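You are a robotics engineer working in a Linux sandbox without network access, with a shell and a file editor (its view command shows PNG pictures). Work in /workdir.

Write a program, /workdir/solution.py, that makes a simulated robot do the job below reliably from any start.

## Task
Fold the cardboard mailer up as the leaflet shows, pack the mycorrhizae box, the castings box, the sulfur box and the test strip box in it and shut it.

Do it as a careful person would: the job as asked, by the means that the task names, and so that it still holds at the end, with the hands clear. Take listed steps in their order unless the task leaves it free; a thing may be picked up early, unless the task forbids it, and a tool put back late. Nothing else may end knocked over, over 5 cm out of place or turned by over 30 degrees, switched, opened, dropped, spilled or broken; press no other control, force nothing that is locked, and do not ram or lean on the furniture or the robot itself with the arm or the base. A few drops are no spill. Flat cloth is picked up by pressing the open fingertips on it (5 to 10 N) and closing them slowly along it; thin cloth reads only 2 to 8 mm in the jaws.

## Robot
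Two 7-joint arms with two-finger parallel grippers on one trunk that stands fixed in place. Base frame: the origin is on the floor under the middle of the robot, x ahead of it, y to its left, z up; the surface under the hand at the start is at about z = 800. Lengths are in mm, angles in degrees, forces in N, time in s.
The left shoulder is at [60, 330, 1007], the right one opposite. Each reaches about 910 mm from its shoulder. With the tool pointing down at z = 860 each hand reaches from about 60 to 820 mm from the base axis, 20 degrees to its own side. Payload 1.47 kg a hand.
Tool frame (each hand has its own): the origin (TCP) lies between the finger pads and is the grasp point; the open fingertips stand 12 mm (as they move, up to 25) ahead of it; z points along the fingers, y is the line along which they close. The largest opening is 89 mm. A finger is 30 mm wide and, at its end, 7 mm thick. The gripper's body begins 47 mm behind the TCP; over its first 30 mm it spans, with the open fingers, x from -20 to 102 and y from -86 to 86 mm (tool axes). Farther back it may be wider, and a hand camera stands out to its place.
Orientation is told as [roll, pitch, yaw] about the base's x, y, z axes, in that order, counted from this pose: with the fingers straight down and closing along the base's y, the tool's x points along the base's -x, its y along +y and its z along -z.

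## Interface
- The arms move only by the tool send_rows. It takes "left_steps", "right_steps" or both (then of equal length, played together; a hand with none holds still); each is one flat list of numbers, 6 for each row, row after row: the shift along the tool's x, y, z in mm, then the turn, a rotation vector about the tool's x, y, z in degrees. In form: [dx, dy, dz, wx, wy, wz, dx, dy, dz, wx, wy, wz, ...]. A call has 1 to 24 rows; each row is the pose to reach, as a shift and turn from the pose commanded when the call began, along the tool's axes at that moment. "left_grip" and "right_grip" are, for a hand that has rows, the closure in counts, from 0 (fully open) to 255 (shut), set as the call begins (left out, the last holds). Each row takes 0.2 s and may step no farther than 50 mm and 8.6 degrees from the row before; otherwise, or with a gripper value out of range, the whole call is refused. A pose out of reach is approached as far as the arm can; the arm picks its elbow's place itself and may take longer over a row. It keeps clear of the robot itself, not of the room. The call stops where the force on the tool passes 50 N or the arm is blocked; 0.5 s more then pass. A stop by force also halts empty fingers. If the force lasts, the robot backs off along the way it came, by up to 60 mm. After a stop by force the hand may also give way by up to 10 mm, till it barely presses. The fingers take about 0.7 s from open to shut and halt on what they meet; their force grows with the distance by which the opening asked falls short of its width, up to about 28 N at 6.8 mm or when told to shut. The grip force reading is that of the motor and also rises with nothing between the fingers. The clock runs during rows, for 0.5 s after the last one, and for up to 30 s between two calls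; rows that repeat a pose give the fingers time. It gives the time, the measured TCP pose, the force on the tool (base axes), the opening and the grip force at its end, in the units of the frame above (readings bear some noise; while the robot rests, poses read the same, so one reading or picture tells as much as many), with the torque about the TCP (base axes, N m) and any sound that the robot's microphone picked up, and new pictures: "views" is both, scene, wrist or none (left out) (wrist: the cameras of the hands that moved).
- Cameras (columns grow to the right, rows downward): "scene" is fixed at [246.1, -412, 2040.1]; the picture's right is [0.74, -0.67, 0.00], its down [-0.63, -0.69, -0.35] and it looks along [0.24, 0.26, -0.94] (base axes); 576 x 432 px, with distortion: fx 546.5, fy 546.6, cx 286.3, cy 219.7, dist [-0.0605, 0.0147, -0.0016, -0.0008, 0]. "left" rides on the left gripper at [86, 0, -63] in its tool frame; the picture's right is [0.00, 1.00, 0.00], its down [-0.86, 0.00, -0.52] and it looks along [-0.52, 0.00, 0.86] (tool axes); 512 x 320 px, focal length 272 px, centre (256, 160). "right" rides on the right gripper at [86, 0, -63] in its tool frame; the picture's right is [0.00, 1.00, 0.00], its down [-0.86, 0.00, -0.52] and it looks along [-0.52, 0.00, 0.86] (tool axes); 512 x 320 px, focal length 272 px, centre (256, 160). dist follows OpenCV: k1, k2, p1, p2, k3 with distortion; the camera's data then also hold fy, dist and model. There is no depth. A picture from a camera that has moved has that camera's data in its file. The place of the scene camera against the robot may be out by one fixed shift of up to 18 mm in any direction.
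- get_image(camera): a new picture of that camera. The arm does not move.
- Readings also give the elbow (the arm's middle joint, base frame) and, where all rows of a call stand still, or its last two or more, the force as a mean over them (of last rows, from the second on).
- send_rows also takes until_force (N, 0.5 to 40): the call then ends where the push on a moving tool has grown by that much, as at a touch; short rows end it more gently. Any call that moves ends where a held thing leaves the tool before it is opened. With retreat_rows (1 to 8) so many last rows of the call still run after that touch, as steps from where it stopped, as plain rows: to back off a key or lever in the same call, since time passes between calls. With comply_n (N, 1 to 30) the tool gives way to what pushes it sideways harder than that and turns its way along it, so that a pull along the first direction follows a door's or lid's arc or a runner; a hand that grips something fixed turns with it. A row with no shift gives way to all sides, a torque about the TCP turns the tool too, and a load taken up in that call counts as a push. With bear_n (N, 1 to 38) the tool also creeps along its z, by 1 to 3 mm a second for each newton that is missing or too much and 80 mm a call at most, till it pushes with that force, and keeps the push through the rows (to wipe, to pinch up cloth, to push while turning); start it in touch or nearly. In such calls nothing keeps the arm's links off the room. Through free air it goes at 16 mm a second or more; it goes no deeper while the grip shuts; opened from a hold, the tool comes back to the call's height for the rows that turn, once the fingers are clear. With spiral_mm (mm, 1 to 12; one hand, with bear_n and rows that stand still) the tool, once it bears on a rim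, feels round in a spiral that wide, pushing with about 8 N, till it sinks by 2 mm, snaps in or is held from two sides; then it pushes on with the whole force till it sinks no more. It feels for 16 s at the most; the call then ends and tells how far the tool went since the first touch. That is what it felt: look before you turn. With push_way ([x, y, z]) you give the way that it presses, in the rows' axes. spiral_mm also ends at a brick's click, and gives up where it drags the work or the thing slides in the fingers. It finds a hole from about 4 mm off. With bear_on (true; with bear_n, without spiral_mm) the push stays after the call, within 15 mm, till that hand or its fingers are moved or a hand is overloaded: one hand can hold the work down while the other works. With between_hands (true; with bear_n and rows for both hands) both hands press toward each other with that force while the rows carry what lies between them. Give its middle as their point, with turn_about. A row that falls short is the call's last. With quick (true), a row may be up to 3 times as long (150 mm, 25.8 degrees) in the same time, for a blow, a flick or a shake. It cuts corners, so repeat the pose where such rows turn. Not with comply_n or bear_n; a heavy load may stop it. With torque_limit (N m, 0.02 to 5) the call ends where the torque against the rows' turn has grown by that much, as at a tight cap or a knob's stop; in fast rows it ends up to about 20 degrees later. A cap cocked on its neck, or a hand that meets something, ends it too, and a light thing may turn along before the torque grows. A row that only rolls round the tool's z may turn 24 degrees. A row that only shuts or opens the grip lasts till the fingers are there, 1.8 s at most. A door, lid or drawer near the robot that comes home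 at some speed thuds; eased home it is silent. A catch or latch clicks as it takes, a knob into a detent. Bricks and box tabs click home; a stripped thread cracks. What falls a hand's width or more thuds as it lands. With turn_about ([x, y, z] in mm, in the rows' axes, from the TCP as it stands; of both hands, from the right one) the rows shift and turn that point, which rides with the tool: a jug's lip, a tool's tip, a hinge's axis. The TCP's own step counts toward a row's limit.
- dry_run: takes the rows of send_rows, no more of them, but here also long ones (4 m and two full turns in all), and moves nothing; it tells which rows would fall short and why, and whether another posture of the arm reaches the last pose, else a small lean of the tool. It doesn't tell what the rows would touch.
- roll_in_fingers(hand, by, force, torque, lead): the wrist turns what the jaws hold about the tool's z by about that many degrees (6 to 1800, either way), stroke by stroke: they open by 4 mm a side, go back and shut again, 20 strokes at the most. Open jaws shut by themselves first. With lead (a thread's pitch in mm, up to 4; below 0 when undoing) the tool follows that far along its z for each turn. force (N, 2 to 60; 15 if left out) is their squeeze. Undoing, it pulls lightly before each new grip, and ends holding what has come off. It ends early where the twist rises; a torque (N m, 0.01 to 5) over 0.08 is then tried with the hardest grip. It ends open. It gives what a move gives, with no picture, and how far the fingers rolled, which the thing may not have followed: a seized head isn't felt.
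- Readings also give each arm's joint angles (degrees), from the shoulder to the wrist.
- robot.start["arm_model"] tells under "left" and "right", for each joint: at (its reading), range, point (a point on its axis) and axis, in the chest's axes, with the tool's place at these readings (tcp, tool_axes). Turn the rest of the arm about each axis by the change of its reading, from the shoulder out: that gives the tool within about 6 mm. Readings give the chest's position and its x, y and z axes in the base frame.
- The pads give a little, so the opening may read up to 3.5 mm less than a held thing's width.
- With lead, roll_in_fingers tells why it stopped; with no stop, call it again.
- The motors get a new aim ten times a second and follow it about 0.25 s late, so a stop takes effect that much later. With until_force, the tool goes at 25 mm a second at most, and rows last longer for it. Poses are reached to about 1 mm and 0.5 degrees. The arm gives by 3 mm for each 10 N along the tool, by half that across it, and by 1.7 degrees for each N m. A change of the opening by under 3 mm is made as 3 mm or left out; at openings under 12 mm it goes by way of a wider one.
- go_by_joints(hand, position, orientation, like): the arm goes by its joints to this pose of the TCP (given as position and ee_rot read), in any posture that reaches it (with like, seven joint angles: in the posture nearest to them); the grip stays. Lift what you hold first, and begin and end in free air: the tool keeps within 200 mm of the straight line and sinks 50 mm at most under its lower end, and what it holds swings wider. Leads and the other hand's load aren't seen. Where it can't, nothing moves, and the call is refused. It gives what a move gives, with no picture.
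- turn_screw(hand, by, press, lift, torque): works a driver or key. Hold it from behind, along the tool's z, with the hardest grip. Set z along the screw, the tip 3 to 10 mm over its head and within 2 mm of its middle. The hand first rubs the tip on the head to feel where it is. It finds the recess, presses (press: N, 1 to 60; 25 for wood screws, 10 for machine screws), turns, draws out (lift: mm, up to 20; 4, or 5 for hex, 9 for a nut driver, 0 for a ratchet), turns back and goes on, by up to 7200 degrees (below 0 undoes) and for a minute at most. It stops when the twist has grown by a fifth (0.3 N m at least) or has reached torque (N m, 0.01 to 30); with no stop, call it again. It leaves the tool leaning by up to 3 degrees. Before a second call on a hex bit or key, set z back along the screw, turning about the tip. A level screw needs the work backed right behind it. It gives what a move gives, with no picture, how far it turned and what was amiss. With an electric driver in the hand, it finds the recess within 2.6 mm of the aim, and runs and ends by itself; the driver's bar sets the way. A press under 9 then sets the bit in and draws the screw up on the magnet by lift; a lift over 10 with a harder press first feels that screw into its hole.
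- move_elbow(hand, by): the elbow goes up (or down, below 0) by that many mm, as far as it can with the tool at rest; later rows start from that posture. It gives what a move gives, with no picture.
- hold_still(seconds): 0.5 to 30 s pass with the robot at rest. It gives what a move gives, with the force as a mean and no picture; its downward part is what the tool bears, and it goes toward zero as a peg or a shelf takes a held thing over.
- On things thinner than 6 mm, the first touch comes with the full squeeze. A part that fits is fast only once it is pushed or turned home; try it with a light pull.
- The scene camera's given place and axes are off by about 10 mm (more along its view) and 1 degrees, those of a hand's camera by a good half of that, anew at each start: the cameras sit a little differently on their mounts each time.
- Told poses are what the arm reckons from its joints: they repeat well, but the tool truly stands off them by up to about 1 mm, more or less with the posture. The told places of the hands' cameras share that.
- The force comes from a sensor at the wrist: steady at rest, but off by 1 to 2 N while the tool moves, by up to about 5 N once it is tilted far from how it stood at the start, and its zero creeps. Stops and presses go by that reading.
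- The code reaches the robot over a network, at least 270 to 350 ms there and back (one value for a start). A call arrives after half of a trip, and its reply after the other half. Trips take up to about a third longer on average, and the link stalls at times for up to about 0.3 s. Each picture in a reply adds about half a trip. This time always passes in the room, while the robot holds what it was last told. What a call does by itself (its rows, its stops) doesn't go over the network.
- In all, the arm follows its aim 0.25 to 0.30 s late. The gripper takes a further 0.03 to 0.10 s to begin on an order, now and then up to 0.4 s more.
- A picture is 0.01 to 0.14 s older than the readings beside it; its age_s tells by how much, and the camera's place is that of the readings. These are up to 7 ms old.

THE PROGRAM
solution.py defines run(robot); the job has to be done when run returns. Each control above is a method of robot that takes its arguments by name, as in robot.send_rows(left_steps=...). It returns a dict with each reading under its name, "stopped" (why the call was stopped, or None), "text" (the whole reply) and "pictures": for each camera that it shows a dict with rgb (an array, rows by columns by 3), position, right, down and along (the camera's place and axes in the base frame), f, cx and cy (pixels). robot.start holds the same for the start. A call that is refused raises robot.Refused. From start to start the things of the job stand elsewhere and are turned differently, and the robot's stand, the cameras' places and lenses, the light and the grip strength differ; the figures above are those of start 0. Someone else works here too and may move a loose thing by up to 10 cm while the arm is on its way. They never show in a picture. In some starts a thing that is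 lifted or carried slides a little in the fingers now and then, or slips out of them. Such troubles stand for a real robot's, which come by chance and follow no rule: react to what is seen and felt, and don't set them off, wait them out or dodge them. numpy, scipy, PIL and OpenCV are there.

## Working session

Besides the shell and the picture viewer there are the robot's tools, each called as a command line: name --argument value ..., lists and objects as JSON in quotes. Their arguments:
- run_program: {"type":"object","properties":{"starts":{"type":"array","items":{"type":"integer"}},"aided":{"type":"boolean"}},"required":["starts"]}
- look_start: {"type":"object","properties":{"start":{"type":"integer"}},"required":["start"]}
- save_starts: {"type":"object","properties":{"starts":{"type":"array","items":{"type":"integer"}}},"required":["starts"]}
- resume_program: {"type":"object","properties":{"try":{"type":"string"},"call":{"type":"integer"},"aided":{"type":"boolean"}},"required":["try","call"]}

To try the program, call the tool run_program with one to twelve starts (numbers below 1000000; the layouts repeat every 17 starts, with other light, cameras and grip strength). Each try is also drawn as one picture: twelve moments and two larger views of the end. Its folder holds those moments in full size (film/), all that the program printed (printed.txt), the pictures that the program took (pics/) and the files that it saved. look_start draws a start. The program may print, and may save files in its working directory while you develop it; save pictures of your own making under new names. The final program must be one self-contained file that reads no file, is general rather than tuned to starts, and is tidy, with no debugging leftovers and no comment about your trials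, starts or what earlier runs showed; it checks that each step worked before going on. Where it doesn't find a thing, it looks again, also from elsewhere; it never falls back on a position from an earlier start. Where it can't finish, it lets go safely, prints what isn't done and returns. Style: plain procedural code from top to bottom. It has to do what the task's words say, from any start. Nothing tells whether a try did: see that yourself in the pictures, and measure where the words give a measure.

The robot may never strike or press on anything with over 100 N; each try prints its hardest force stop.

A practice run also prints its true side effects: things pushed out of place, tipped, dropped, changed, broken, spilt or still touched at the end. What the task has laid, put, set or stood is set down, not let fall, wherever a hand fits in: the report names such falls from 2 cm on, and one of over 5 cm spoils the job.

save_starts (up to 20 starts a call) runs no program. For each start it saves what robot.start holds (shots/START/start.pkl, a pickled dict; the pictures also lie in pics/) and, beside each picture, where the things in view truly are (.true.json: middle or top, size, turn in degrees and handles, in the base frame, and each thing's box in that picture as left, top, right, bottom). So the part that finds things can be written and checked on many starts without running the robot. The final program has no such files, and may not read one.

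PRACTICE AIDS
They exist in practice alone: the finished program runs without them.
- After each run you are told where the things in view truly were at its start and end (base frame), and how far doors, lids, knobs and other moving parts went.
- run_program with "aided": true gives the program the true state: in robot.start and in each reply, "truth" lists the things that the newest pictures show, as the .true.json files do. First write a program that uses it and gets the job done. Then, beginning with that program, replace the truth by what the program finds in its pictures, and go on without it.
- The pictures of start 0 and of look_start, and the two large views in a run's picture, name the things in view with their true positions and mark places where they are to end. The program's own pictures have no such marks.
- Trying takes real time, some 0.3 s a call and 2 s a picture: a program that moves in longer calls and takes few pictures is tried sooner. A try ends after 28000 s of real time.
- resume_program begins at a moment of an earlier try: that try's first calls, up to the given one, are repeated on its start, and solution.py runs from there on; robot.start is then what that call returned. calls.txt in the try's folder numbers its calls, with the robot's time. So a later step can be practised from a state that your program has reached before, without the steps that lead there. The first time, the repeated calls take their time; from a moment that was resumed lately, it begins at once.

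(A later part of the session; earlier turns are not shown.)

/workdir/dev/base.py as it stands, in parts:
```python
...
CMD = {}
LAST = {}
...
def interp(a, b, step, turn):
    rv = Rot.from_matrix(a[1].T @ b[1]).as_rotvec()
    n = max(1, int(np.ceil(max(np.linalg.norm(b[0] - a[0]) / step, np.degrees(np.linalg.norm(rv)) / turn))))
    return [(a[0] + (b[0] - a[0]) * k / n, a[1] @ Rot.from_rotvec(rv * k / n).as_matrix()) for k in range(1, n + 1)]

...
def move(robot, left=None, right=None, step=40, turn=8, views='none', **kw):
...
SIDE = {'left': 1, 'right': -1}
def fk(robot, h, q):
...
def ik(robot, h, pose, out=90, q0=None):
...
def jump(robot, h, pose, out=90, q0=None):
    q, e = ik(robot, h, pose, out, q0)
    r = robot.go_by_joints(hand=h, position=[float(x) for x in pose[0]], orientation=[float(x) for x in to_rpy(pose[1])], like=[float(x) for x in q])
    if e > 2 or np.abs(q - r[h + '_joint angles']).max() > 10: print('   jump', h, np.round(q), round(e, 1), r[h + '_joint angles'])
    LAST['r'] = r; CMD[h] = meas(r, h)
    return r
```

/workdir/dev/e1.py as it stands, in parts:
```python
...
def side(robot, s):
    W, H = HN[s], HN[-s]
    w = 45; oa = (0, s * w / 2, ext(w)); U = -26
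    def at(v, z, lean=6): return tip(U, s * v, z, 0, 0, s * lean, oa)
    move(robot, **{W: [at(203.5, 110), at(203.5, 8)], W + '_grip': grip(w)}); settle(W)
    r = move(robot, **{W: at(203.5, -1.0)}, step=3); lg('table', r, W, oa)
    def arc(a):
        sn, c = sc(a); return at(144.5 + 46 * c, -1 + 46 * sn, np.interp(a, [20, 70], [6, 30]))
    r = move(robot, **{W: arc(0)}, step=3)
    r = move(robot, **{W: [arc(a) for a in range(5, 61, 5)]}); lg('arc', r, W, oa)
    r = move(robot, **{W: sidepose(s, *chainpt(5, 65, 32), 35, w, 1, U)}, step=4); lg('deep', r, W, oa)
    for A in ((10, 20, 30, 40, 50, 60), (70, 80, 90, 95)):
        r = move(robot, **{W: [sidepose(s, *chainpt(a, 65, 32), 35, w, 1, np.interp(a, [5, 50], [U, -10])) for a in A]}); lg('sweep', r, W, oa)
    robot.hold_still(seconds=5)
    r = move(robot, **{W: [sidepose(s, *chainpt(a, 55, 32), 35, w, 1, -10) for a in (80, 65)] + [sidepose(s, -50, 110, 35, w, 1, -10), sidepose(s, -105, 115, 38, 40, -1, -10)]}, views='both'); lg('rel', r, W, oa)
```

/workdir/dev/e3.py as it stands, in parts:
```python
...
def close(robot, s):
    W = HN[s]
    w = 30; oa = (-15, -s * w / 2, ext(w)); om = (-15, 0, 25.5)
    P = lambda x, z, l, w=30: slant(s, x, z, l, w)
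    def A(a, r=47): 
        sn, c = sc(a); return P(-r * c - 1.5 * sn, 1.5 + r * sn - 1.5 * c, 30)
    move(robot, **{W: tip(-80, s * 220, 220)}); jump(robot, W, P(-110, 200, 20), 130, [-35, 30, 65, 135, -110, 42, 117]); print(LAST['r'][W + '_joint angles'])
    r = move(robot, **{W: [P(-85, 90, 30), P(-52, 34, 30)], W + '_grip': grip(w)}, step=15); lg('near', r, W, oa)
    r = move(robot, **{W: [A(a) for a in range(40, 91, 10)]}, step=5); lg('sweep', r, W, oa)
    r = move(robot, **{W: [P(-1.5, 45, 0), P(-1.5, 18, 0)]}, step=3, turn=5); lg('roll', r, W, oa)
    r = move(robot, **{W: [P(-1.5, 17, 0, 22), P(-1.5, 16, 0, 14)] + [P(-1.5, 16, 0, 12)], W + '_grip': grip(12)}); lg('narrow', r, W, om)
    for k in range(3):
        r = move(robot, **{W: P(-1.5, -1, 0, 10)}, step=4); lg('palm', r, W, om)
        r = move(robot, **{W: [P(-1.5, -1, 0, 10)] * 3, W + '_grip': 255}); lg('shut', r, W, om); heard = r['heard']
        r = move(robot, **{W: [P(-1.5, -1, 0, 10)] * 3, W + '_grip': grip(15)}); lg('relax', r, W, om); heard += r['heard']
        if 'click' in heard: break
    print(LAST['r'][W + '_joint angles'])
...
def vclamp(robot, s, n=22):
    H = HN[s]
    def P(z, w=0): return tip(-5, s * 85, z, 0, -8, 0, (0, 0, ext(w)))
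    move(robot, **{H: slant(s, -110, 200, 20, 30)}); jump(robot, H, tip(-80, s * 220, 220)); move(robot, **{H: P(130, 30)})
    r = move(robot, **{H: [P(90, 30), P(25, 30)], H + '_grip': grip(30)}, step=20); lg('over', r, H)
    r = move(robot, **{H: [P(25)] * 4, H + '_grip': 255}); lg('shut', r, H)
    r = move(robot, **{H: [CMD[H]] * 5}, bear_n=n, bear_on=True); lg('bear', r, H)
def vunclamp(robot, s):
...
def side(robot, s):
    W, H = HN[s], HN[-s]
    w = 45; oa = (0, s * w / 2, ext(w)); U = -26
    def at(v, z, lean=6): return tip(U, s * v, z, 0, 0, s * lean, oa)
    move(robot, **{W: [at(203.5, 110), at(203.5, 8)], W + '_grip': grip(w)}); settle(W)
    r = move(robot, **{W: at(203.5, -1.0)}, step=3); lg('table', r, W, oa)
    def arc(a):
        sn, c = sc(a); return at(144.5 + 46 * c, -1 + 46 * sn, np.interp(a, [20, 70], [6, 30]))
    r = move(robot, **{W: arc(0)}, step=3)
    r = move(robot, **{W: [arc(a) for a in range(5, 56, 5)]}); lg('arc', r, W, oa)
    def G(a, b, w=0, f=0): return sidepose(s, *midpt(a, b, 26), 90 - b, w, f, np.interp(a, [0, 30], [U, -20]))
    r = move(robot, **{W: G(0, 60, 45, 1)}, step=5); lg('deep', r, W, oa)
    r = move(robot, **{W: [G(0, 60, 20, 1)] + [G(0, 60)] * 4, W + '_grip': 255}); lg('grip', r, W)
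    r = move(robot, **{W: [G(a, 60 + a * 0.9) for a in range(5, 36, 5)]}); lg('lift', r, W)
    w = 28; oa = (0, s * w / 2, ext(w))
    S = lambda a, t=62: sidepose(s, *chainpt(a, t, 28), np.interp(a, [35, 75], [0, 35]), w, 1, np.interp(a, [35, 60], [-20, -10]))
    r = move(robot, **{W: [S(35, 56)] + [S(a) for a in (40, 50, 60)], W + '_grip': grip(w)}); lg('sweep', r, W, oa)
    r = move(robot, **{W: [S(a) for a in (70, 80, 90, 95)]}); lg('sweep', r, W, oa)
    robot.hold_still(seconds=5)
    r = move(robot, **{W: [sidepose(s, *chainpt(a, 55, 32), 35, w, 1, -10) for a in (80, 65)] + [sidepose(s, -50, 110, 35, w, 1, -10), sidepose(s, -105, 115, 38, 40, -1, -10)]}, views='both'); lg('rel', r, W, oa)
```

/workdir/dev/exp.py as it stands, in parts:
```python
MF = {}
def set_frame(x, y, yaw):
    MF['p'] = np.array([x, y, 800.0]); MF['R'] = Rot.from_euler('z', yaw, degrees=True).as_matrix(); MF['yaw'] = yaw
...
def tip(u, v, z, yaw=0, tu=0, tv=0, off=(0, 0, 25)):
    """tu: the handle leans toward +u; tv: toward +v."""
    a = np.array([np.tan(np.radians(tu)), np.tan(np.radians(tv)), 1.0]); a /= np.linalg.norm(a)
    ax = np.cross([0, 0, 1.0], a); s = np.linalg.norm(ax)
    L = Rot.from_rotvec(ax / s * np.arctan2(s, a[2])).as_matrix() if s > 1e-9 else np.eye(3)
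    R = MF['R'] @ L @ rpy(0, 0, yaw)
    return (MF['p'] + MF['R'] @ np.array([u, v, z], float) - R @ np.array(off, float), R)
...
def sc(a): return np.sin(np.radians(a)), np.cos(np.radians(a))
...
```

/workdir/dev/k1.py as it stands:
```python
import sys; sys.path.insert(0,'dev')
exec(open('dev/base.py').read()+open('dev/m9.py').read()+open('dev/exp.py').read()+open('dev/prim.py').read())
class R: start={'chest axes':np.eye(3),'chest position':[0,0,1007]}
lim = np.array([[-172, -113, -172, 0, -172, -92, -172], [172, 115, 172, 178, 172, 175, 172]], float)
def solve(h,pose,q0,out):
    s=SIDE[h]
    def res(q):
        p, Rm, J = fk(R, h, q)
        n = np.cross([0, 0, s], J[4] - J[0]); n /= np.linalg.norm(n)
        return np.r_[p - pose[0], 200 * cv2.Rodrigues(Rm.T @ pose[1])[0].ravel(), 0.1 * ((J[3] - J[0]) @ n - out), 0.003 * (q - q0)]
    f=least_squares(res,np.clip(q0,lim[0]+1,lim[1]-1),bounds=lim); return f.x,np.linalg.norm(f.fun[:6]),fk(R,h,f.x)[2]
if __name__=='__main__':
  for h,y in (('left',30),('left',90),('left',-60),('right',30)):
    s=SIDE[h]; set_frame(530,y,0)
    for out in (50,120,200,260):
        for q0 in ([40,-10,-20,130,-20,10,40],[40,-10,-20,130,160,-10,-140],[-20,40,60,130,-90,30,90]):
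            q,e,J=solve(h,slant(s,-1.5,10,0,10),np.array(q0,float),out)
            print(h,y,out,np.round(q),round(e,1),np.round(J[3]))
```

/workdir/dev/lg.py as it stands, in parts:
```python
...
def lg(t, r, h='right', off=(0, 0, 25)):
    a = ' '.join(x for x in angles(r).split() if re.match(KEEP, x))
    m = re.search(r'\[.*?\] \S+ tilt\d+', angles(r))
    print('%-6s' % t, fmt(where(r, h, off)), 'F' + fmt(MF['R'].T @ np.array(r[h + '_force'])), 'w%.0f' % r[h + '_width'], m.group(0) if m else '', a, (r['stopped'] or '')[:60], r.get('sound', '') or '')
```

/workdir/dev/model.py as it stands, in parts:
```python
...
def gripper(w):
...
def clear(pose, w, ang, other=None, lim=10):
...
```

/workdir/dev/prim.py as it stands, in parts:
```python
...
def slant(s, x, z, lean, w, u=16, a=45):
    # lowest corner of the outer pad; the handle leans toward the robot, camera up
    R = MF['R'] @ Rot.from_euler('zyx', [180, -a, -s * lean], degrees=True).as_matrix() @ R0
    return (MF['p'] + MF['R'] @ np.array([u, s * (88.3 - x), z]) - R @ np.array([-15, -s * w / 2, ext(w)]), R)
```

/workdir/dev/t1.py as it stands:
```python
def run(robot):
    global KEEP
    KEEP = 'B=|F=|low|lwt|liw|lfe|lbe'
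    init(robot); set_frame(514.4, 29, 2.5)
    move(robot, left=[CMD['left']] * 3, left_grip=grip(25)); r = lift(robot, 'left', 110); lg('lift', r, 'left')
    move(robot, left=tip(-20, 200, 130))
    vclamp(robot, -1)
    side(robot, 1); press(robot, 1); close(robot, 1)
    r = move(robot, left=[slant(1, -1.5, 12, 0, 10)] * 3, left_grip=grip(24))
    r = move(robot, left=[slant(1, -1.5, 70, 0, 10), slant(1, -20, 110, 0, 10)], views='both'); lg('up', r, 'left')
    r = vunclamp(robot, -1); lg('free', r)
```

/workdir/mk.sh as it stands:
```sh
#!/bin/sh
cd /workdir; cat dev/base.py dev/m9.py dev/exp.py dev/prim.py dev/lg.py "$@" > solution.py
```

```bash
cd /workdir; head -14 $(ls -d runs/* | tail -1)/printed.txt | cut -c1-200
```

```text
lift   (-14.4,85.8,120.8) F(0.3,0.1,-0.3) w25 [514, 29, 801] 3 tilt0 lbe=83.9 lfe=88.8  
over   (-5.7,-85.1,24.0) F(0.2,-0.5,-0.2) w30 [514, 29, 801] 3 tilt0 B=88 F=89.2  
shut   (-5.9,-84.8,24.1) F(-0.0,-0.2,-0.3) w10 [514, 30, 802] 2 tilt0 B=88.1 F=89.2  
bear   (-4.2,-84.1,23.8) F(-11.4,-5.2,23.0) w10 [516, 30, 802] 2 tilt0 B=88.2 F=89.2  
table  (-26.3,203.6,0.3) F(-0.8,-0.2,2.4) w45 [517, 31, 802] 2 tilt0 F=89.2 lfe=88.8  
arc    (-25.7,178.6,39.9) F(-6.4,13.3,13.3) w47 [518, 29, 802] 3 tilt0 F=89.2 lfe=88.8 liw=50.4 lwt=1.6  
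deep   (-20.3,178.0,33.5) F(-4.9,29.3,22.8) w50 [522, 23, 802] 2 tilt0 F=89.2 lfe=88.7 liw=41.4  
grip   (-20.3,178.6,34.2) F(-6.6,31.0,24.5) w1 [522, 22, 801] 2 tilt0 B=88.3 F=89.2 liw=42.8  
lift   (-19.6,136.8,63.0) F(0.2,-0.1,-0.4) w0 [523, 26, 801] 2 tilt0 lfe=88.7 liw=34.5  
sweep  (-9.5,103.9,78.0) F(-0.0,-0.1,-0.3) w28 [523, 26, 801] 2 tilt0 B=88.3 F=89.2 lbe=83.7 lfe=88.7  
sweep  (-9.5,57.2,72.4) F(0.4,0.6,-0.2) w28 [523, 26, 802] 2 tilt0 F=89.2 lbe=83.7 lfe=88.7  
rel    (-10.2,219.5,92.5) F(-0.2,-0.1,-0.1) w28 [523, 26, 801] 2 tilt0 B=88.3 F=89.2 liw=34.5  
sweep2 (-10.3,94.4,59.1) F(-0.0,-0.1,-0.1) w0 [523, 27, 802] 2 tilt0 lbe=83.7 lfe=88.7 liw=34.5  
press  (-10.1,80.4,54.7) F(0.0,0.1,0.1) w0 [523, 27, 802] 2 tilt0 lbe=83.7 lfe=88.7  
```

```bash
cd /workdir; cat > dev/k2.py <<'E'
exec(open('dev/k1.py').read().split("if __name__")[0])
from model import gripper
def swing(h,q0,q1):
    G=np.vstack([v[::7] for v in gripper(30).values()]); lo=1e9; near=1e9; dev=0
    p0,p1=fk(R,h,q0)[0],fk(R,h,q1)[0]
    for k in np.linspace(0,1,40):
        p,Rm,J=fk(R,h,q0+(q1-q0)*k); W=(G@Rm.T+p-MF['p'])@MF['R']
        lo=min(lo,W[:,2].min()); d=np.linalg.norm(W-np.clip(W,[45,-120,0],[100,120,205]),axis=1).min(); near=min(near,d); dev=max(dev,np.linalg.norm(p-p0-(p1-p0)*k))
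    return 'low %.0f lid %.0f dev %.0f'%(lo,near,dev)
for h,y in (('left',-90),('left',30),('left',90),('right',30),('right',-90)):
    s=SIDE[h]; set_frame(530,y,0)
    for a,b in ((tip(-60,s*170,150),slant(s,-60,130,10,30,-20)),(tip(-60,s*170,200),slant(s,-60,200,0,30,0))):
        q0,e0=ik(R,h,a)
        q1,e,J=solve(h,b,np.array([-35,30,65,135,-110,42,117.]),130)
        print(h,y,np.round(q0),np.round(q1),round(e,1),swing(h,q0,q1))
E
python3 dev/k2.py
```

```text
left -90 [ -49.   20.   89.  113.  -22.   68. -132.] [117. -28. -75. 136. -92.  42. 108.] 0.0 low 97 lid 35 dev 116
left -90 [ -52.   21.   94.  106.  -21.   76. -132.] [121. -29. -71. 126. -80.  57.  90.] 0.0 low 143 lid 29 dev 108
left 30 [  89.  -20.  -65.  123.  -20.   67. -147.] [-103.   30.  122.  148.  -94.   26.   98.] 0.0 low -17 lid 19 dev 157
left 30 [  86.  -21.  -60.  117.  -18.   75. -147.] [-100.   32.  130.  139.  -76.   42.   78.] 0.0 low 23 lid 0 dev 172
left 90 [  73.  -21.  -58.  126.  -19.   67. -155.] [ 62. -31. -55. 151. -93.  17.  89.] 0.0 low 132 lid 36 dev 69
left 90 [  71.  -22.  -53.  120.  -18.   75. -155.] [-116.   34.  135.  144.  -73.   34.   69.] 0.0 low 5 lid 0 dev 192
right 30 [ 109.  -20.  -76.  119.  -21.   67. -139.] [ 96. -29. -65. 143. -93.  35. 104.] 0.0 low 127 lid 38 dev 51
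right 30 [ 105.  -20.  -71.  112.  -19.   75. -139.] [100. -30. -59. 133. -78.  50.  85.] 0.0 low 180 lid 26 dev 37
right -90 [  73.  -21.  -58.  126.  -19.   67. -155.] [ 62. -31. -55. 151. -93.  17.  89.] 0.0 low 132 lid 36 dev 69
right -90 [  71.  -22.  -53.  120.  -18.   75. -155.] [-116.   34.  135.  144.  -73.   34.   69.] 0.0 low 4 lid 0 dev 192
```

```bash
cd /workdir; python3 - <<'E'
s=open('dev/e3.py').read()
s=s.replace("move(robot, **{W: tip(-80, s * 220, 220)}); jump(robot, W, P(-110, 200, 20), 130, [-35, 30, 65, 135, -110, 42, 117]); print(LAST['r'][W + '_joint angles'])",
"for p in (tip(-50, s * 200, 150), tip(-50, s * 200, 150, s * 90), tip(-50, s * 200, 150, s * 170, -15), slant(s, -100, 130, 20, 30, -20)): r = move(robot, **{W: p}); print(r[W + '_joint angles'], r[W + '_elbow'])")
s=s.replace("move(robot, **{H: slant(s, -110, 200, 20, 30)}); jump(robot, H, tip(-80, s * 220, 220)); move(robot, **{H: P(130, 30)})",
"move(robot, **{H: slant(s, -110, 200, 20, 30)}); jump(robot, H, tip(-80, s * 220, 220)); move(robot, **{H: P(130, 30)})")
s=s.replace("r = move(robot, **{H: [CMD[H]] * 5}, bear_n=n, bear_on=True); lg('bear', r, H)","r = move(robot, **{H: sink(H, CMD[H], 14)}, step=4); lg('bear', r, H)")
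s=s.replace("for a in range(5, 56, 5)]}); lg('arc', r, W, oa)","for a in range(5, 61, 5)]}); lg('arc', r, W, oa)\n    r = move(robot, **{W: [arc(50), at(186, 38, 28), at(204, 26, 30), at(204, 10, 30), at(180, 12, 30)]}, step=8); lg('under', r, W, oa)")
s+='''
def sink(h, pose, d):
    n = np.array([60, SIDE[h] * 330.0, 0]) - pose[0]; n[2] = 0
    return (pose[0] + d * (0.5 * n / np.linalg.norm(n) - [0, 0, 1]), pose[1])
'''
open('dev/e3.py','w').write(s)
E
./mk.sh dev/e1.py dev/e3.py dev/t1.py
```

```text
(no output)
```

resume_program --try "052_start9" --call 151 --aided true

```text
start 9: the program ran to its end; ended at 531 s after 52 calls; force stops 0; side effects: none; picture: runs/056_start9/film.png
truly, at the start (base frame, mm): cardboard mailer middle [599.0, 67.0, 801.0], turned -100.0 degrees; mycorrhizae box middle [522.0, 305.0, 810.0], turned -31.0 degrees; cardboard mailer inside top [603.0, 66.0, 803.0], turned -100.0 degrees; castings box middle [617.0, 309.0, 810.0], turned -9.0 degrees; sulfur box middle [499.0, -262.0, 810.0], turned 16.0 degrees; test strip box middle [615.0, -255.0, 810.0], turned 11.0 degrees; cardboard mailer right front ear middle [505.0, -26.0, 801.0], turned to -0.0 degrees (shut 90.0, open 0.0); cardboard mailer right inner wall middle [569.0, -105.0, 801.0], turned to -0.0 degrees (shut 90.0, open 0.0); cardboard mailer right wall top middle [574.0, -76.0, 801.0], turned to -0.0 degrees (shut 90.0, open 0.0); cardboard mailer right outer wall middle [579.0, -47.0, 801.0], turned to -0.0 degrees (shut 90.0, open 0.0); cardboard mailer front wall middle [522.0, 80.0, 801.0], turned to 0.0 degrees (shut 90.0, open 0.0); cardboard mailer right back ear middle [656.0, -52.0, 801.0], turned to 0.0 degrees (shut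 90.0, open 0.0); cardboard mailer back wall middle [676.0, 53.0, 801.0], turned to -0.0 degrees (shut 90.0, open 0.0); cardboard mailer left front ear middle [542.0, 185.0, 801.0], turned to -0.0 degrees (shut 90.0, open 0.0); cardboard mailer right lid wing middle [735.0, -55.0, 801.0], turned to 0.0 degrees (shut 90.0, open 0.0); cardboard mailer lid middle [751.0, 40.0, 801.0], turned to -0.0 degrees (shut 90.0, open 0.0)
truly, at the end (base frame, mm): cardboard mailer middle [510.0, 25.0, 801.0], turned -88.0 degrees; mycorrhizae box middle [522.0, 305.0, 810.0], turned -31.0 degrees; cardboard mailer inside top [514.0, 25.0, 803.0], turned -88.0 degrees; castings box middle [617.0, 309.0, 810.0], turned -9.0 degrees; sulfur box middle [499.0, -262.0, 810.0], turned 16.0 degrees; test strip box middle [615.0, -255.0, 810.0], turned 11.0 degrees; cardboard mailer left lid wing middle [550.0, 108.0, 908.0], turned to 78.2 degrees (shut 90.0, open 0.0); cardboard mailer left wall top middle [507.0, 110.0, 856.0], turned to 65.0 degrees (shut 90.0, open 0.0); cardboard mailer left inner wall middle [508.0, 82.0, 864.0], turned to 8.8 degrees (shut 90.0, open 0.0); cardboard mailer right lid wing middle [576.0, -68.0, 904.0], turned to 0.1 degrees (shut 90.0, open 0.0); cardboard mailer left outer wall middle [506.0, 113.0, 828.0], turned to 90.3 degrees (shut 90.0, open 0.0); cardboard mailer right wall top middle [514.0, -60.0, 855.0], turned to 86.7 degrees (shut 90.0, open 0.0); cardboard mailer left front ear middle [477.0, 109.0, 827.0], turned to 89.8 degrees (shut 90.0, open 0.0); cardboard mailer lid middle [572.0, 28.0, 904.0], turned to -8.5 degrees (shut 90.0, open 0.0); cardboard mailer tuck flap middle [585.0, 28.0, 975.0], turned to -0.0 degrees (shut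 90.0, open 0.0); cardboard mailer right front ear middle [484.0, -61.0, 827.0], turned to 89.4 degrees (shut 90.0, open 0.0)
truly, parts that move: cardboard mailer right front ear turns from 90 (shut) to 0 (open) degrees: -0 at the start, -0 to 89.4 on the way, 89.4 at the end; cardboard mailer right inner wall turns from 90 (shut) to 0 (open) degrees: -0 at the start, -0 to 95.1 on the way, 92.5 at the end; cardboard mailer right wall top turns from 90 (shut) to 0 (open) degrees: -0 at the start, -0 to 88.2 on the way, 86.7 at the end; cardboard mailer right outer wall turns from 90 (shut) to 0 (open) degrees: -0 at the start, -0 to 90.5 on the way, 89.5 at the end; cardboard mailer front wall turns from 90 (shut) to 0 (open) degrees: 0 at the start, 0 to 89.4 on the way, 89.4 at the end; cardboard mailer right back ear turns from 90 (shut) to 0 (open) degrees: 0 at the start, 0 to 90 on the way, 89.4 at the end; cardboard mailer back wall turns from 90 (shut) to 0 (open) degrees: -0 at the start, -0 to 88.4 on the way, 88.4 at the end; cardboard mailer left front ear turns from 90 (shut) to 0 (open) degrees: -0 at the start, -0 to 117.9 on the way, 89.8 at the end
1 tilt1 lbe=100 lfe=114.6 liw=-28.8 low=91.4 lwt=3.6  
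press  (-5.5,85.1,52.2) F(1.1,11.2,6.8) w0 [517, 21, 801] 2 tilt0 lbe=100.9 lfe=117.9 liw=13.8 low=91.4 lwt=22.1  
press  (-5.3,85.8,53.6) F(0.8,6.7,15.2) w0 [517, 21, 801] 2 tilt0 lbe=101.4 lfe=112 liw=13.8 low=91.2 lwt=46.4  
wait   (-5.3,85.8,53.5) F(1.1,6.4,14.9) w0 [517, 21, 801] 2 tilt0 lbe=101.8 lfe=110.8 liw=13.8 low=91.2 lwt=47  
up     (-9.6,198.4,150.5) F(0.2,0.1,-0.3) w0 [516, 23, 802] 2 tilt0 B=87.6 F=89.3 liw=3.8  
[-94.9, 28.1, 118.6, 127.1, -26.8, 69.3, -140.3] [96.2, 450.0, 1277.1]
[-112.2, 18.4, 131.7, 127.7, -15.4, 65.6, -59.7] [74.0, 400.1, 1295.9]
[-134.8, 25.8, 154.2, 142.3, -22.6, 49.0, 26.2] [15.9, 405.9, 1290.9]
[-169.7, 22.5, 174.8, 163.9, -37.7, -11.0, 55.5] [-2.1, 346.1, 1298.1]
near   (17.3,144.1,36.2) F(-0.4,5.4,3.5) w30 [513, 26, 801] 2 tilt0 lbe=85.9 lfe=88.8 liw=-1.4 low=61.9 lwt=25.7  
sweep  (18.5,96.9,48.3) F(0.8,8.6,0.4) w30 [513, 24, 804] 2 tilt2 lbe=90.5 lfe=90.2 liw=-9.4 low=90.5 lwt=27.8  
roll   (24.1,90.9,28.6) F(9.9,1.5,18.6) w34 [512, 23, 801] 3 tilt0 lbe=89.5 lfe=89.5 liw=5.4 low=89.7 lwt=82.9  
narrow (24.0,86.3,26.7) F(6.8,3.7,20.8) w34 [512, 23, 801] 3 tilt0 lbe=88.1 lfe=88.8 liw=7.3 low=78.5 lwt=93.4  
palm   (28.3,87.2,20.8) F(9.1,6.6,41.9) w32 [512, 23, 801] 3 tilt0 lbe=89 lfe=89.8 liw=22.6 low=78.1 lwt=87.5  
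shut   (28.2,86.2,20.1) F(10.1,5.3,39.9) w32 [512, 23, 801] 3 tilt0 lbe=92.3 lfe=94.2 liw=22.8 low=79.4 lwt=87.5  
relax  (28.2,85.4,19.8) F(10.6,4.2,39.0) w33 [512, 23, 801] 3 tilt0 lbe=92.5 lfe=94.5 liw=21.8 low=80.2 lwt=88.2  
palm   (28.1,85.3,19.7) F(9.7,4.0,39.7) w33 [512, 23, 801] 3 tilt0 lbe=92.5 lfe=94.5 liw=21.5 low=80.3 lwt=88.4  
shut   (27.9,84.7,19.6) F(10.1,3.3,38.8) w33 [511, 23, 801] 3 tilt0 lbe=92.5 lfe=94.5 liw=19.8 low=80.9 lwt=89.6  
relax  (28.3,84.8,21.3) F(0.9,1.2,0.4) w30 [511, 25, 802] 2 tilt0 lbe=89.9 lfe=89.9 liw=18.3 low=90.4 lwt=82.5  
palm   (28.3,84.8,21.3) F(0.1,1.9,0.4) w30 [511, 25, 801] 2 tilt0 lbe=90 lfe=89.9 liw=18.3 low=90.4 lwt=82.4  
shut   (28.3,84.8,21.3) F(1.0,1.4,0.5) w30 [511, 25, 802] 2 tilt0 lbe=90 lfe=90 liw=18.4 low=90.4 lwt=82.4  
relax  (28.4,84.8,21.3) F(0.3,1.9,0.1) w30 [510, 25, 802] 2 tilt0 lbe=90 lfe=90 liw=18.4 low=90.4 lwt=82.4  
[-87.9, -28.7, 128.4, 143.5, 44.4, -17.8, 8.1]
up     (26.4,102.8,119.9) F(0.0,0.0,-0.2) w30 [510, 25, 802] 2 tilt0 B=88.4 F=89.4 liw=8.8 lwt=65  
free   (-27.5,-88.6,143.9) F(0.1,-0.1,-0.4) w24 [510, 25, 801] 2 tilt0 lbe=89.8 lfe=89.8 liw=8.8 low=90.3 lwt=65
```

```bash
cd /workdir; head -17 $(ls -d runs/* | tail -1)/printed.txt | cut -c1-200
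```

```text
lift   (-14.4,85.8,120.8) F(0.3,0.1,-0.3) w25 [514, 29, 801] 3 tilt0 lbe=83.9 lfe=88.8  
over   (-3.9,-85.6,25.5) F(0.2,-0.4,-0.1) w30 [514, 29, 801] 3 tilt0 B=88 F=89.2  
shut   (-4.4,-85.0,25.5) F(-0.0,-0.2,-0.4) w10 [514, 30, 802] 3 tilt0 B=88.1 F=89.2  
bear   (-4.1,-85.2,25.5) F(2.7,0.5,20.1) w10 [515, 29, 802] 2 tilt0 B=88.1 F=89.2  
table  (-25.3,203.9,0.3) F(0.4,-0.3,1.9) w45 [514, 29, 802] 2 tilt0 F=89.2 lfe=88.8  
arc    (-24.9,172.3,42.9) F(-3.1,6.0,8.3) w46 [515, 28, 802] 2 tilt0 F=89.2 lfe=88.8 liw=62.2 lwt=2.1  
under  (-25.3,181.1,13.1) F(0.4,0.8,-0.2) w45 [514, 28, 802] 2 tilt0 F=89.2 lfe=88.8 liw=31.8 low=0.8 lwt=2.1  
deep   (-25.1,161.6,25.3) F(-0.1,0.8,-0.3) w45 [514, 28, 802] 2 tilt0 lbe=83.8 lfe=88.8 liw=43.9 low=6.3 lwt=6.4  
grip   (-25.8,158.7,25.4) F(0.6,-5.8,-0.1) w3 [514, 29, 802] 3 tilt0 F=89.2 lfe=88.8 liw=47.6 low=4.5 lwt=6.6  
lift   (-20.8,137.3,63.1) F(-4.2,0.8,-0.8) w3 [516, 30, 804] 1 tilt2 lfe=88.8 liw=47 low=34.5 lwt=8.6  
sweep  (-9.4,111.0,78.9) F(-4.3,13.0,3.3) w30 [520, 24, 803] 0 tilt1 lbe=83.9 lfe=88.7 liw=42.8 low=53.1 lwt=8.3  
sweep  (-8.6,58.0,73.7) F(-0.5,1.7,2.2) w28 [519, 24, 801] 1 tilt0 lbe=90 lfe=90 liw=53.9 low=90.5 lwt=11.8  
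rel    (-9.9,220.3,94.5) F(-0.2,-0.4,0.2) w28 [517, 25, 802] 2 tilt0 B=87.8 F=89.2 liw=28.6 lwt=1.5  
sweep2 (-7.4,100.8,60.4) F(-1.0,10.3,1.2) w0 [516, 25, 805] 2 tilt2 lbe=88.6 lfe=88.8 liw=-17.1 low=83.2 lwt=-4.3  
press  (-5.9,88.6,55.6) F(-1.4,13.7,2.3) w0 [516, 24, 804] 2 tilt2 lbe=92.6 lfe=94.4 liw=-24.7 low=90.7 lwt=-0.8  
press  (-5.0,86.2,53.4) F(-2.0,19.3,4.8) w0 [517, 22, 804] 1 tilt1 lbe=100 lfe=114.6 liw=-28.8 low=91.4 lwt=3.6  
press  (-5.5,85.1,52.2) F(1.1,11.2,6.8) w0 [517, 21, 801] 2 tilt0 lbe=100.9 lfe=117.9 liw=13.8 low=91.4 lwt=22.1  
```

```bash
cd /workdir; grep -v NOTE runs/042_start9/printed.txt | sed -E 's/\[[0-9, ]+\] -?[0-9]+ tilt0//' | cut -c1-150 | sed -n 1,44p
```

```text
up     (65.6,-174.3,120.4) F(-0.2,0.0,0.2) w0    
hold   (78.4,8.9,5.1) F(-3.8,4.7,26.6) w73    
table  (-109.6,-29.7,0.1) F(0.2,0.4,2.0) w45    
arc    (-19.3,-30.7,130.1) F(-1.2,0.5,-1.6) w45 [543, 29, 846] 2 tilt60 B=59.1 F=5.1 low=2.1 row=1.8  
off    (-116.7,-29.6,66.1) F(-0.1,0.0,-0.2) w45 [522, 29, 824] 2 tilt26 B=25.3 F=1.3 low=1.5 row=1.3  
under  (-90.7,-30.0,14.0) F(-0.3,0.2,-0.1) w0 [522, 29, 824] 2 tilt25 B=25.1 F=1.3 low=1.5 row=1.3  
hold   (9.8,-1.4,9.3) F(-4.9,4.3,25.4) w74 [518, 28, 807] 2 tilt6 B=24.2 F=25.7 low=1.8 row=1.6  
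push   (-21.7,-29.0,31.9) F(-3.6,-0.1,2.2) w0  B=23.8 F=134.6 lfe=-0.6 rfe=-0.6  
rel    (-101.0,-179.6,130.5) F(-0.1,0.1,0.1) w0  B=23.8 F=79.9 lfe=-1.2 rfe=-1.2  
hold   (-13.8,1.8,5.1) F(-9.2,-4.9,22.8) w74  B=23 F=79.9 lfe=-1.2 rfe=-1.2  
under  (170.3,117.2,14.1) F(0.0,0.2,0.1) w0  B=23 F=79.9 lfe=-1.2 rfe=-1.2  
arc    (33.0,93.9,97.3) F(2.7,0.1,0.6) w0  B=104.2 F=79.9 LID=5 lfe=-1.2 llw=12.6 rfe=-1.2  
rel    (149.8,93.5,47.1) F(-0.0,-0.1,-0.3) w0  B=47.8 F=79.9 LID=1 lfe=-1.2 llw=1.4 rfe=-1.2  
hold   (2.0,-160.2,6.1) F(-6.4,-5.7,24.1) w74  B=47.8 LID=1 llw=1.4 rfe=-1.2  
arc    (41.5,94.0,97.7) F(1.6,-0.4,-0.4) w0 [518, 29, 807] 2 tilt3 llw=7.8 rfe=-1.2 row=1.3 rwt=0.7  
arc    (-27.2,94.0,66.5) F(3.1,0.4,1.9) w0  lbe=-2.8 lfe=-1.2 llw=22.7 rbe=-2.9 rfe=-1.2  
rel    (127.7,162.7,97.9) F(-0.1,0.0,0.0) w0  lbe=-0.9 llw=10.3 rbe=-0.9 rfe=-1.2  
hold   (-10.6,-43.8,2.5) F(-6.9,-9.4,22.9) w0  B=81.3 F=79.9 llw=10.3  
ear0   (83.4,120.7,14.6) F(0.0,0.1,0.1) w0  B=81.3 F=79.9 lbe=-0.9 llw=10.3  
ear    (53.0,120.6,14.6) F(1.3,0.2,-0.6) w0  B=84.3 F=79.9 lbe=25.9 llw=10.3  
ear    (35.1,113.1,15.3) F(0.9,0.3,-0.1) w0  B=85.3 F=79.9 lbe=55.6 llw=10.3  
ear    (22.2,100.4,14.7) F(0.5,0.8,-0.4) w0  B=84 F=79.9 lbe=79.8 lfe=-1.2 llw=10.3  
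ear    (22.8,65.0,14.4) F(-0.3,0.7,0.2) w0  B=76.3 F=79.9 lbe=145 lfe=-1.2 llw=10.3  
rel    (35.3,153.4,104.9) F(0.0,0.0,-0.2) w0  B=74.6 F=79.9 lbe=84.5 llw=10.3  
ear0   (-83.2,120.4,14.2) F(0.1,-0.4,-0.1) w0  B=74.6 F=79.9 lfe=-1.2  
ear    (-54.4,120.4,14.4) F(-1.5,0.3,-0.8) w0  B=74.6 F=85 lfe=25.2  
ear    (-35.6,113.6,14.7) F(-0.4,0.8,0.0) w0  B=74.6 F=85.2 lbe=84.5 lfe=56.9  
ear    (-23.6,100.7,15.0) F(-0.2,1.1,-0.2) w0  B=74.6 F=83.4 lbe=84.5 lfe=84.5  
ear    (-24.0,65.3,14.7) F(0.5,0.9,-0.4) w0  B=74.6 F=75.2 lbe=84.5 lfe=151.4  
rel    (-35.3,153.4,105.5) F(-0.3,-0.4,0.1) w0  B=74.6 F=73.7 lfe=88.6  
hold   (-8.4,44.1,2.8) F(-4.7,8.9,22.7) w0  B=74.6 F=82.9 rfe=-1.2  
ear0   (84.3,-120.0,15.0) F(0.1,-0.1,-0.3) w0  B=74.6 F=82.9 rbe=-0.8  
ear    (54.7,-119.8,15.1) F(1.5,0.2,-0.7) w0  B=83.7 F=82.9 rbe=24.3  
ear    (36.1,-112.6,15.3) F(0.9,-0.4,-0.2) w0  B=85.1 F=82.9 rbe=53.3  
ear    (24.5,-99.8,15.1) F(-0.1,-0.6,-0.1) w0  B=83.7 F=82.8 rbe=77.3 rfe=-1.2  
ear    (25.6,-64.9,15.2) F(-0.6,-0.6,-0.1) w0  B=74.7 F=82.6 rbe=144.9 rfe=-1.2  
rel    (36.2,-152.6,104.9) F(0.0,0.3,-0.3) w0  B=73.8 F=82.6 rbe=83.3  
ear0   (-81.9,-119.3,14.5) F(-0.0,-0.1,0.0) w0  B=73.8 F=82.5 rfe=-1.2  
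ear    (-52.0,-119.3,14.3) F(-1.2,-0.6,-1.0) w0  B=73.8 F=84.4 rbe=83.3 rfe=26.7  
ear    (-33.7,-113.0,14.7) F(-0.5,-0.8,-0.1) w0  B=73.8 F=84.5 rbe=83.3 rfe=56.2  
ear    (-22.2,-99.9,14.5) F(-0.3,-1.1,-0.2) w0  B=73.8 F=83 rbe=83.3 rfe=83.1  
ear    (-22.0,-64.7,15.2) F(0.8,-0.3,-0.2) w0  B=73.8 F=82.4 rbe=83.3 rfe=149.5  
rel    (-34.6,-152.0,105.3) F(-0.1,0.6,-0.4) w0  B=73.8 F=82 rfe=87.1  
table  (-25.7,-202.8,0.1) F(0.9,0.2,2.1) w45  B=73.8 F=81.7 rfe=87.1  
```

```bash
cd /workdir; cat > dev/c2.py <<'E'
import sys; sys.path.insert(0,'dev')
exec(open('dev/base.py').read()+open('dev/exp.py').read()+open('dev/prim.py').read())
from model import clear
set_frame(0,0,0)
def lidpose(a, s=1):
    sn, c = sc(a); rad = np.interp(a, [20, 60], [120, 110])
    lean = np.interp(a, [12, 35], [50, 65]); v = np.interp(a, [12, 20, 40, 60, 95], [108, 104, 88, 88, 64])
    gap = 1.5 + 9 * sn + (118 - v) / np.tan(np.radians(lean)) * max(c, 0) * np.interp(a, [60, 90], [1, 0])
    p, R = tip(51.5 + rad * c + gap * sn, s * v, max(1.5 + rad * sn - gap * c, 26), s * 90, 0, s * lean, (15, 0, 25))
    Q = Rot.from_rotvec(MF['R'] @ [0, 0, -s * np.radians(np.interp(a, [55, 90, 135], [0, 38, 30]))]).as_matrix()
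    t = p + R @ [15, 0, 25]
    return t + Q @ (p - t), Q @ R
for a in range(40,141,10):
    print(a, np.round(lidpose(a)[0]-[0,0,800]), clear(lidpose(a),0,dict(F=80,B=a),(tip(0,-160,3,-270,0,-20,(0,0,18)),72),9))
E
python3 dev/c2.py
```

```text
40 [151. 117.  59.] fing+/llw=1 knuck+/llw=2 fing-/llw=5
50 [137. 117.  73.] fing+/llw=2 knuck+/llw=2 fing-/llw=7
60 [123. 117.  86.] fing+/llw=3 knuck+/llw=3
70 [110. 109.  97.] knuck+/llw=2 fing+/llw=4 fing+/LID=9
80 [ 95. 100. 105.] fing+/llw=4 fing+/LID=4 knuck+/llw=4
90 [ 80.  90. 108.] fing+/LID=3 fing+/llw=6 fing-/LID=9
100 [ 60.  87. 109.] fing+/LID=3 fing+/llw=5 fing-/LID=9
110 [ 40.  88. 105.] fing+/llw=0 fing+/LID=1 fing-/LID=6 fing-/llw=6
120 [20. 88. 98.] fing+/LID=-1 fing+/llw=-1 fing-/LID=0 fing-/llw=2 knuck+/llw=8
130 [ 2. 89. 88.] fing-/LID=-1 fing+/LID=-1 fing+/llw=-1 fing-/llw=-1 knuck+/llw=5
140 [-14.  89.  75.] fing+/llw=-1 fing-/LID=-1 fing+/LID=-1 fing-/llw=-1 knuck+/llw=3
```

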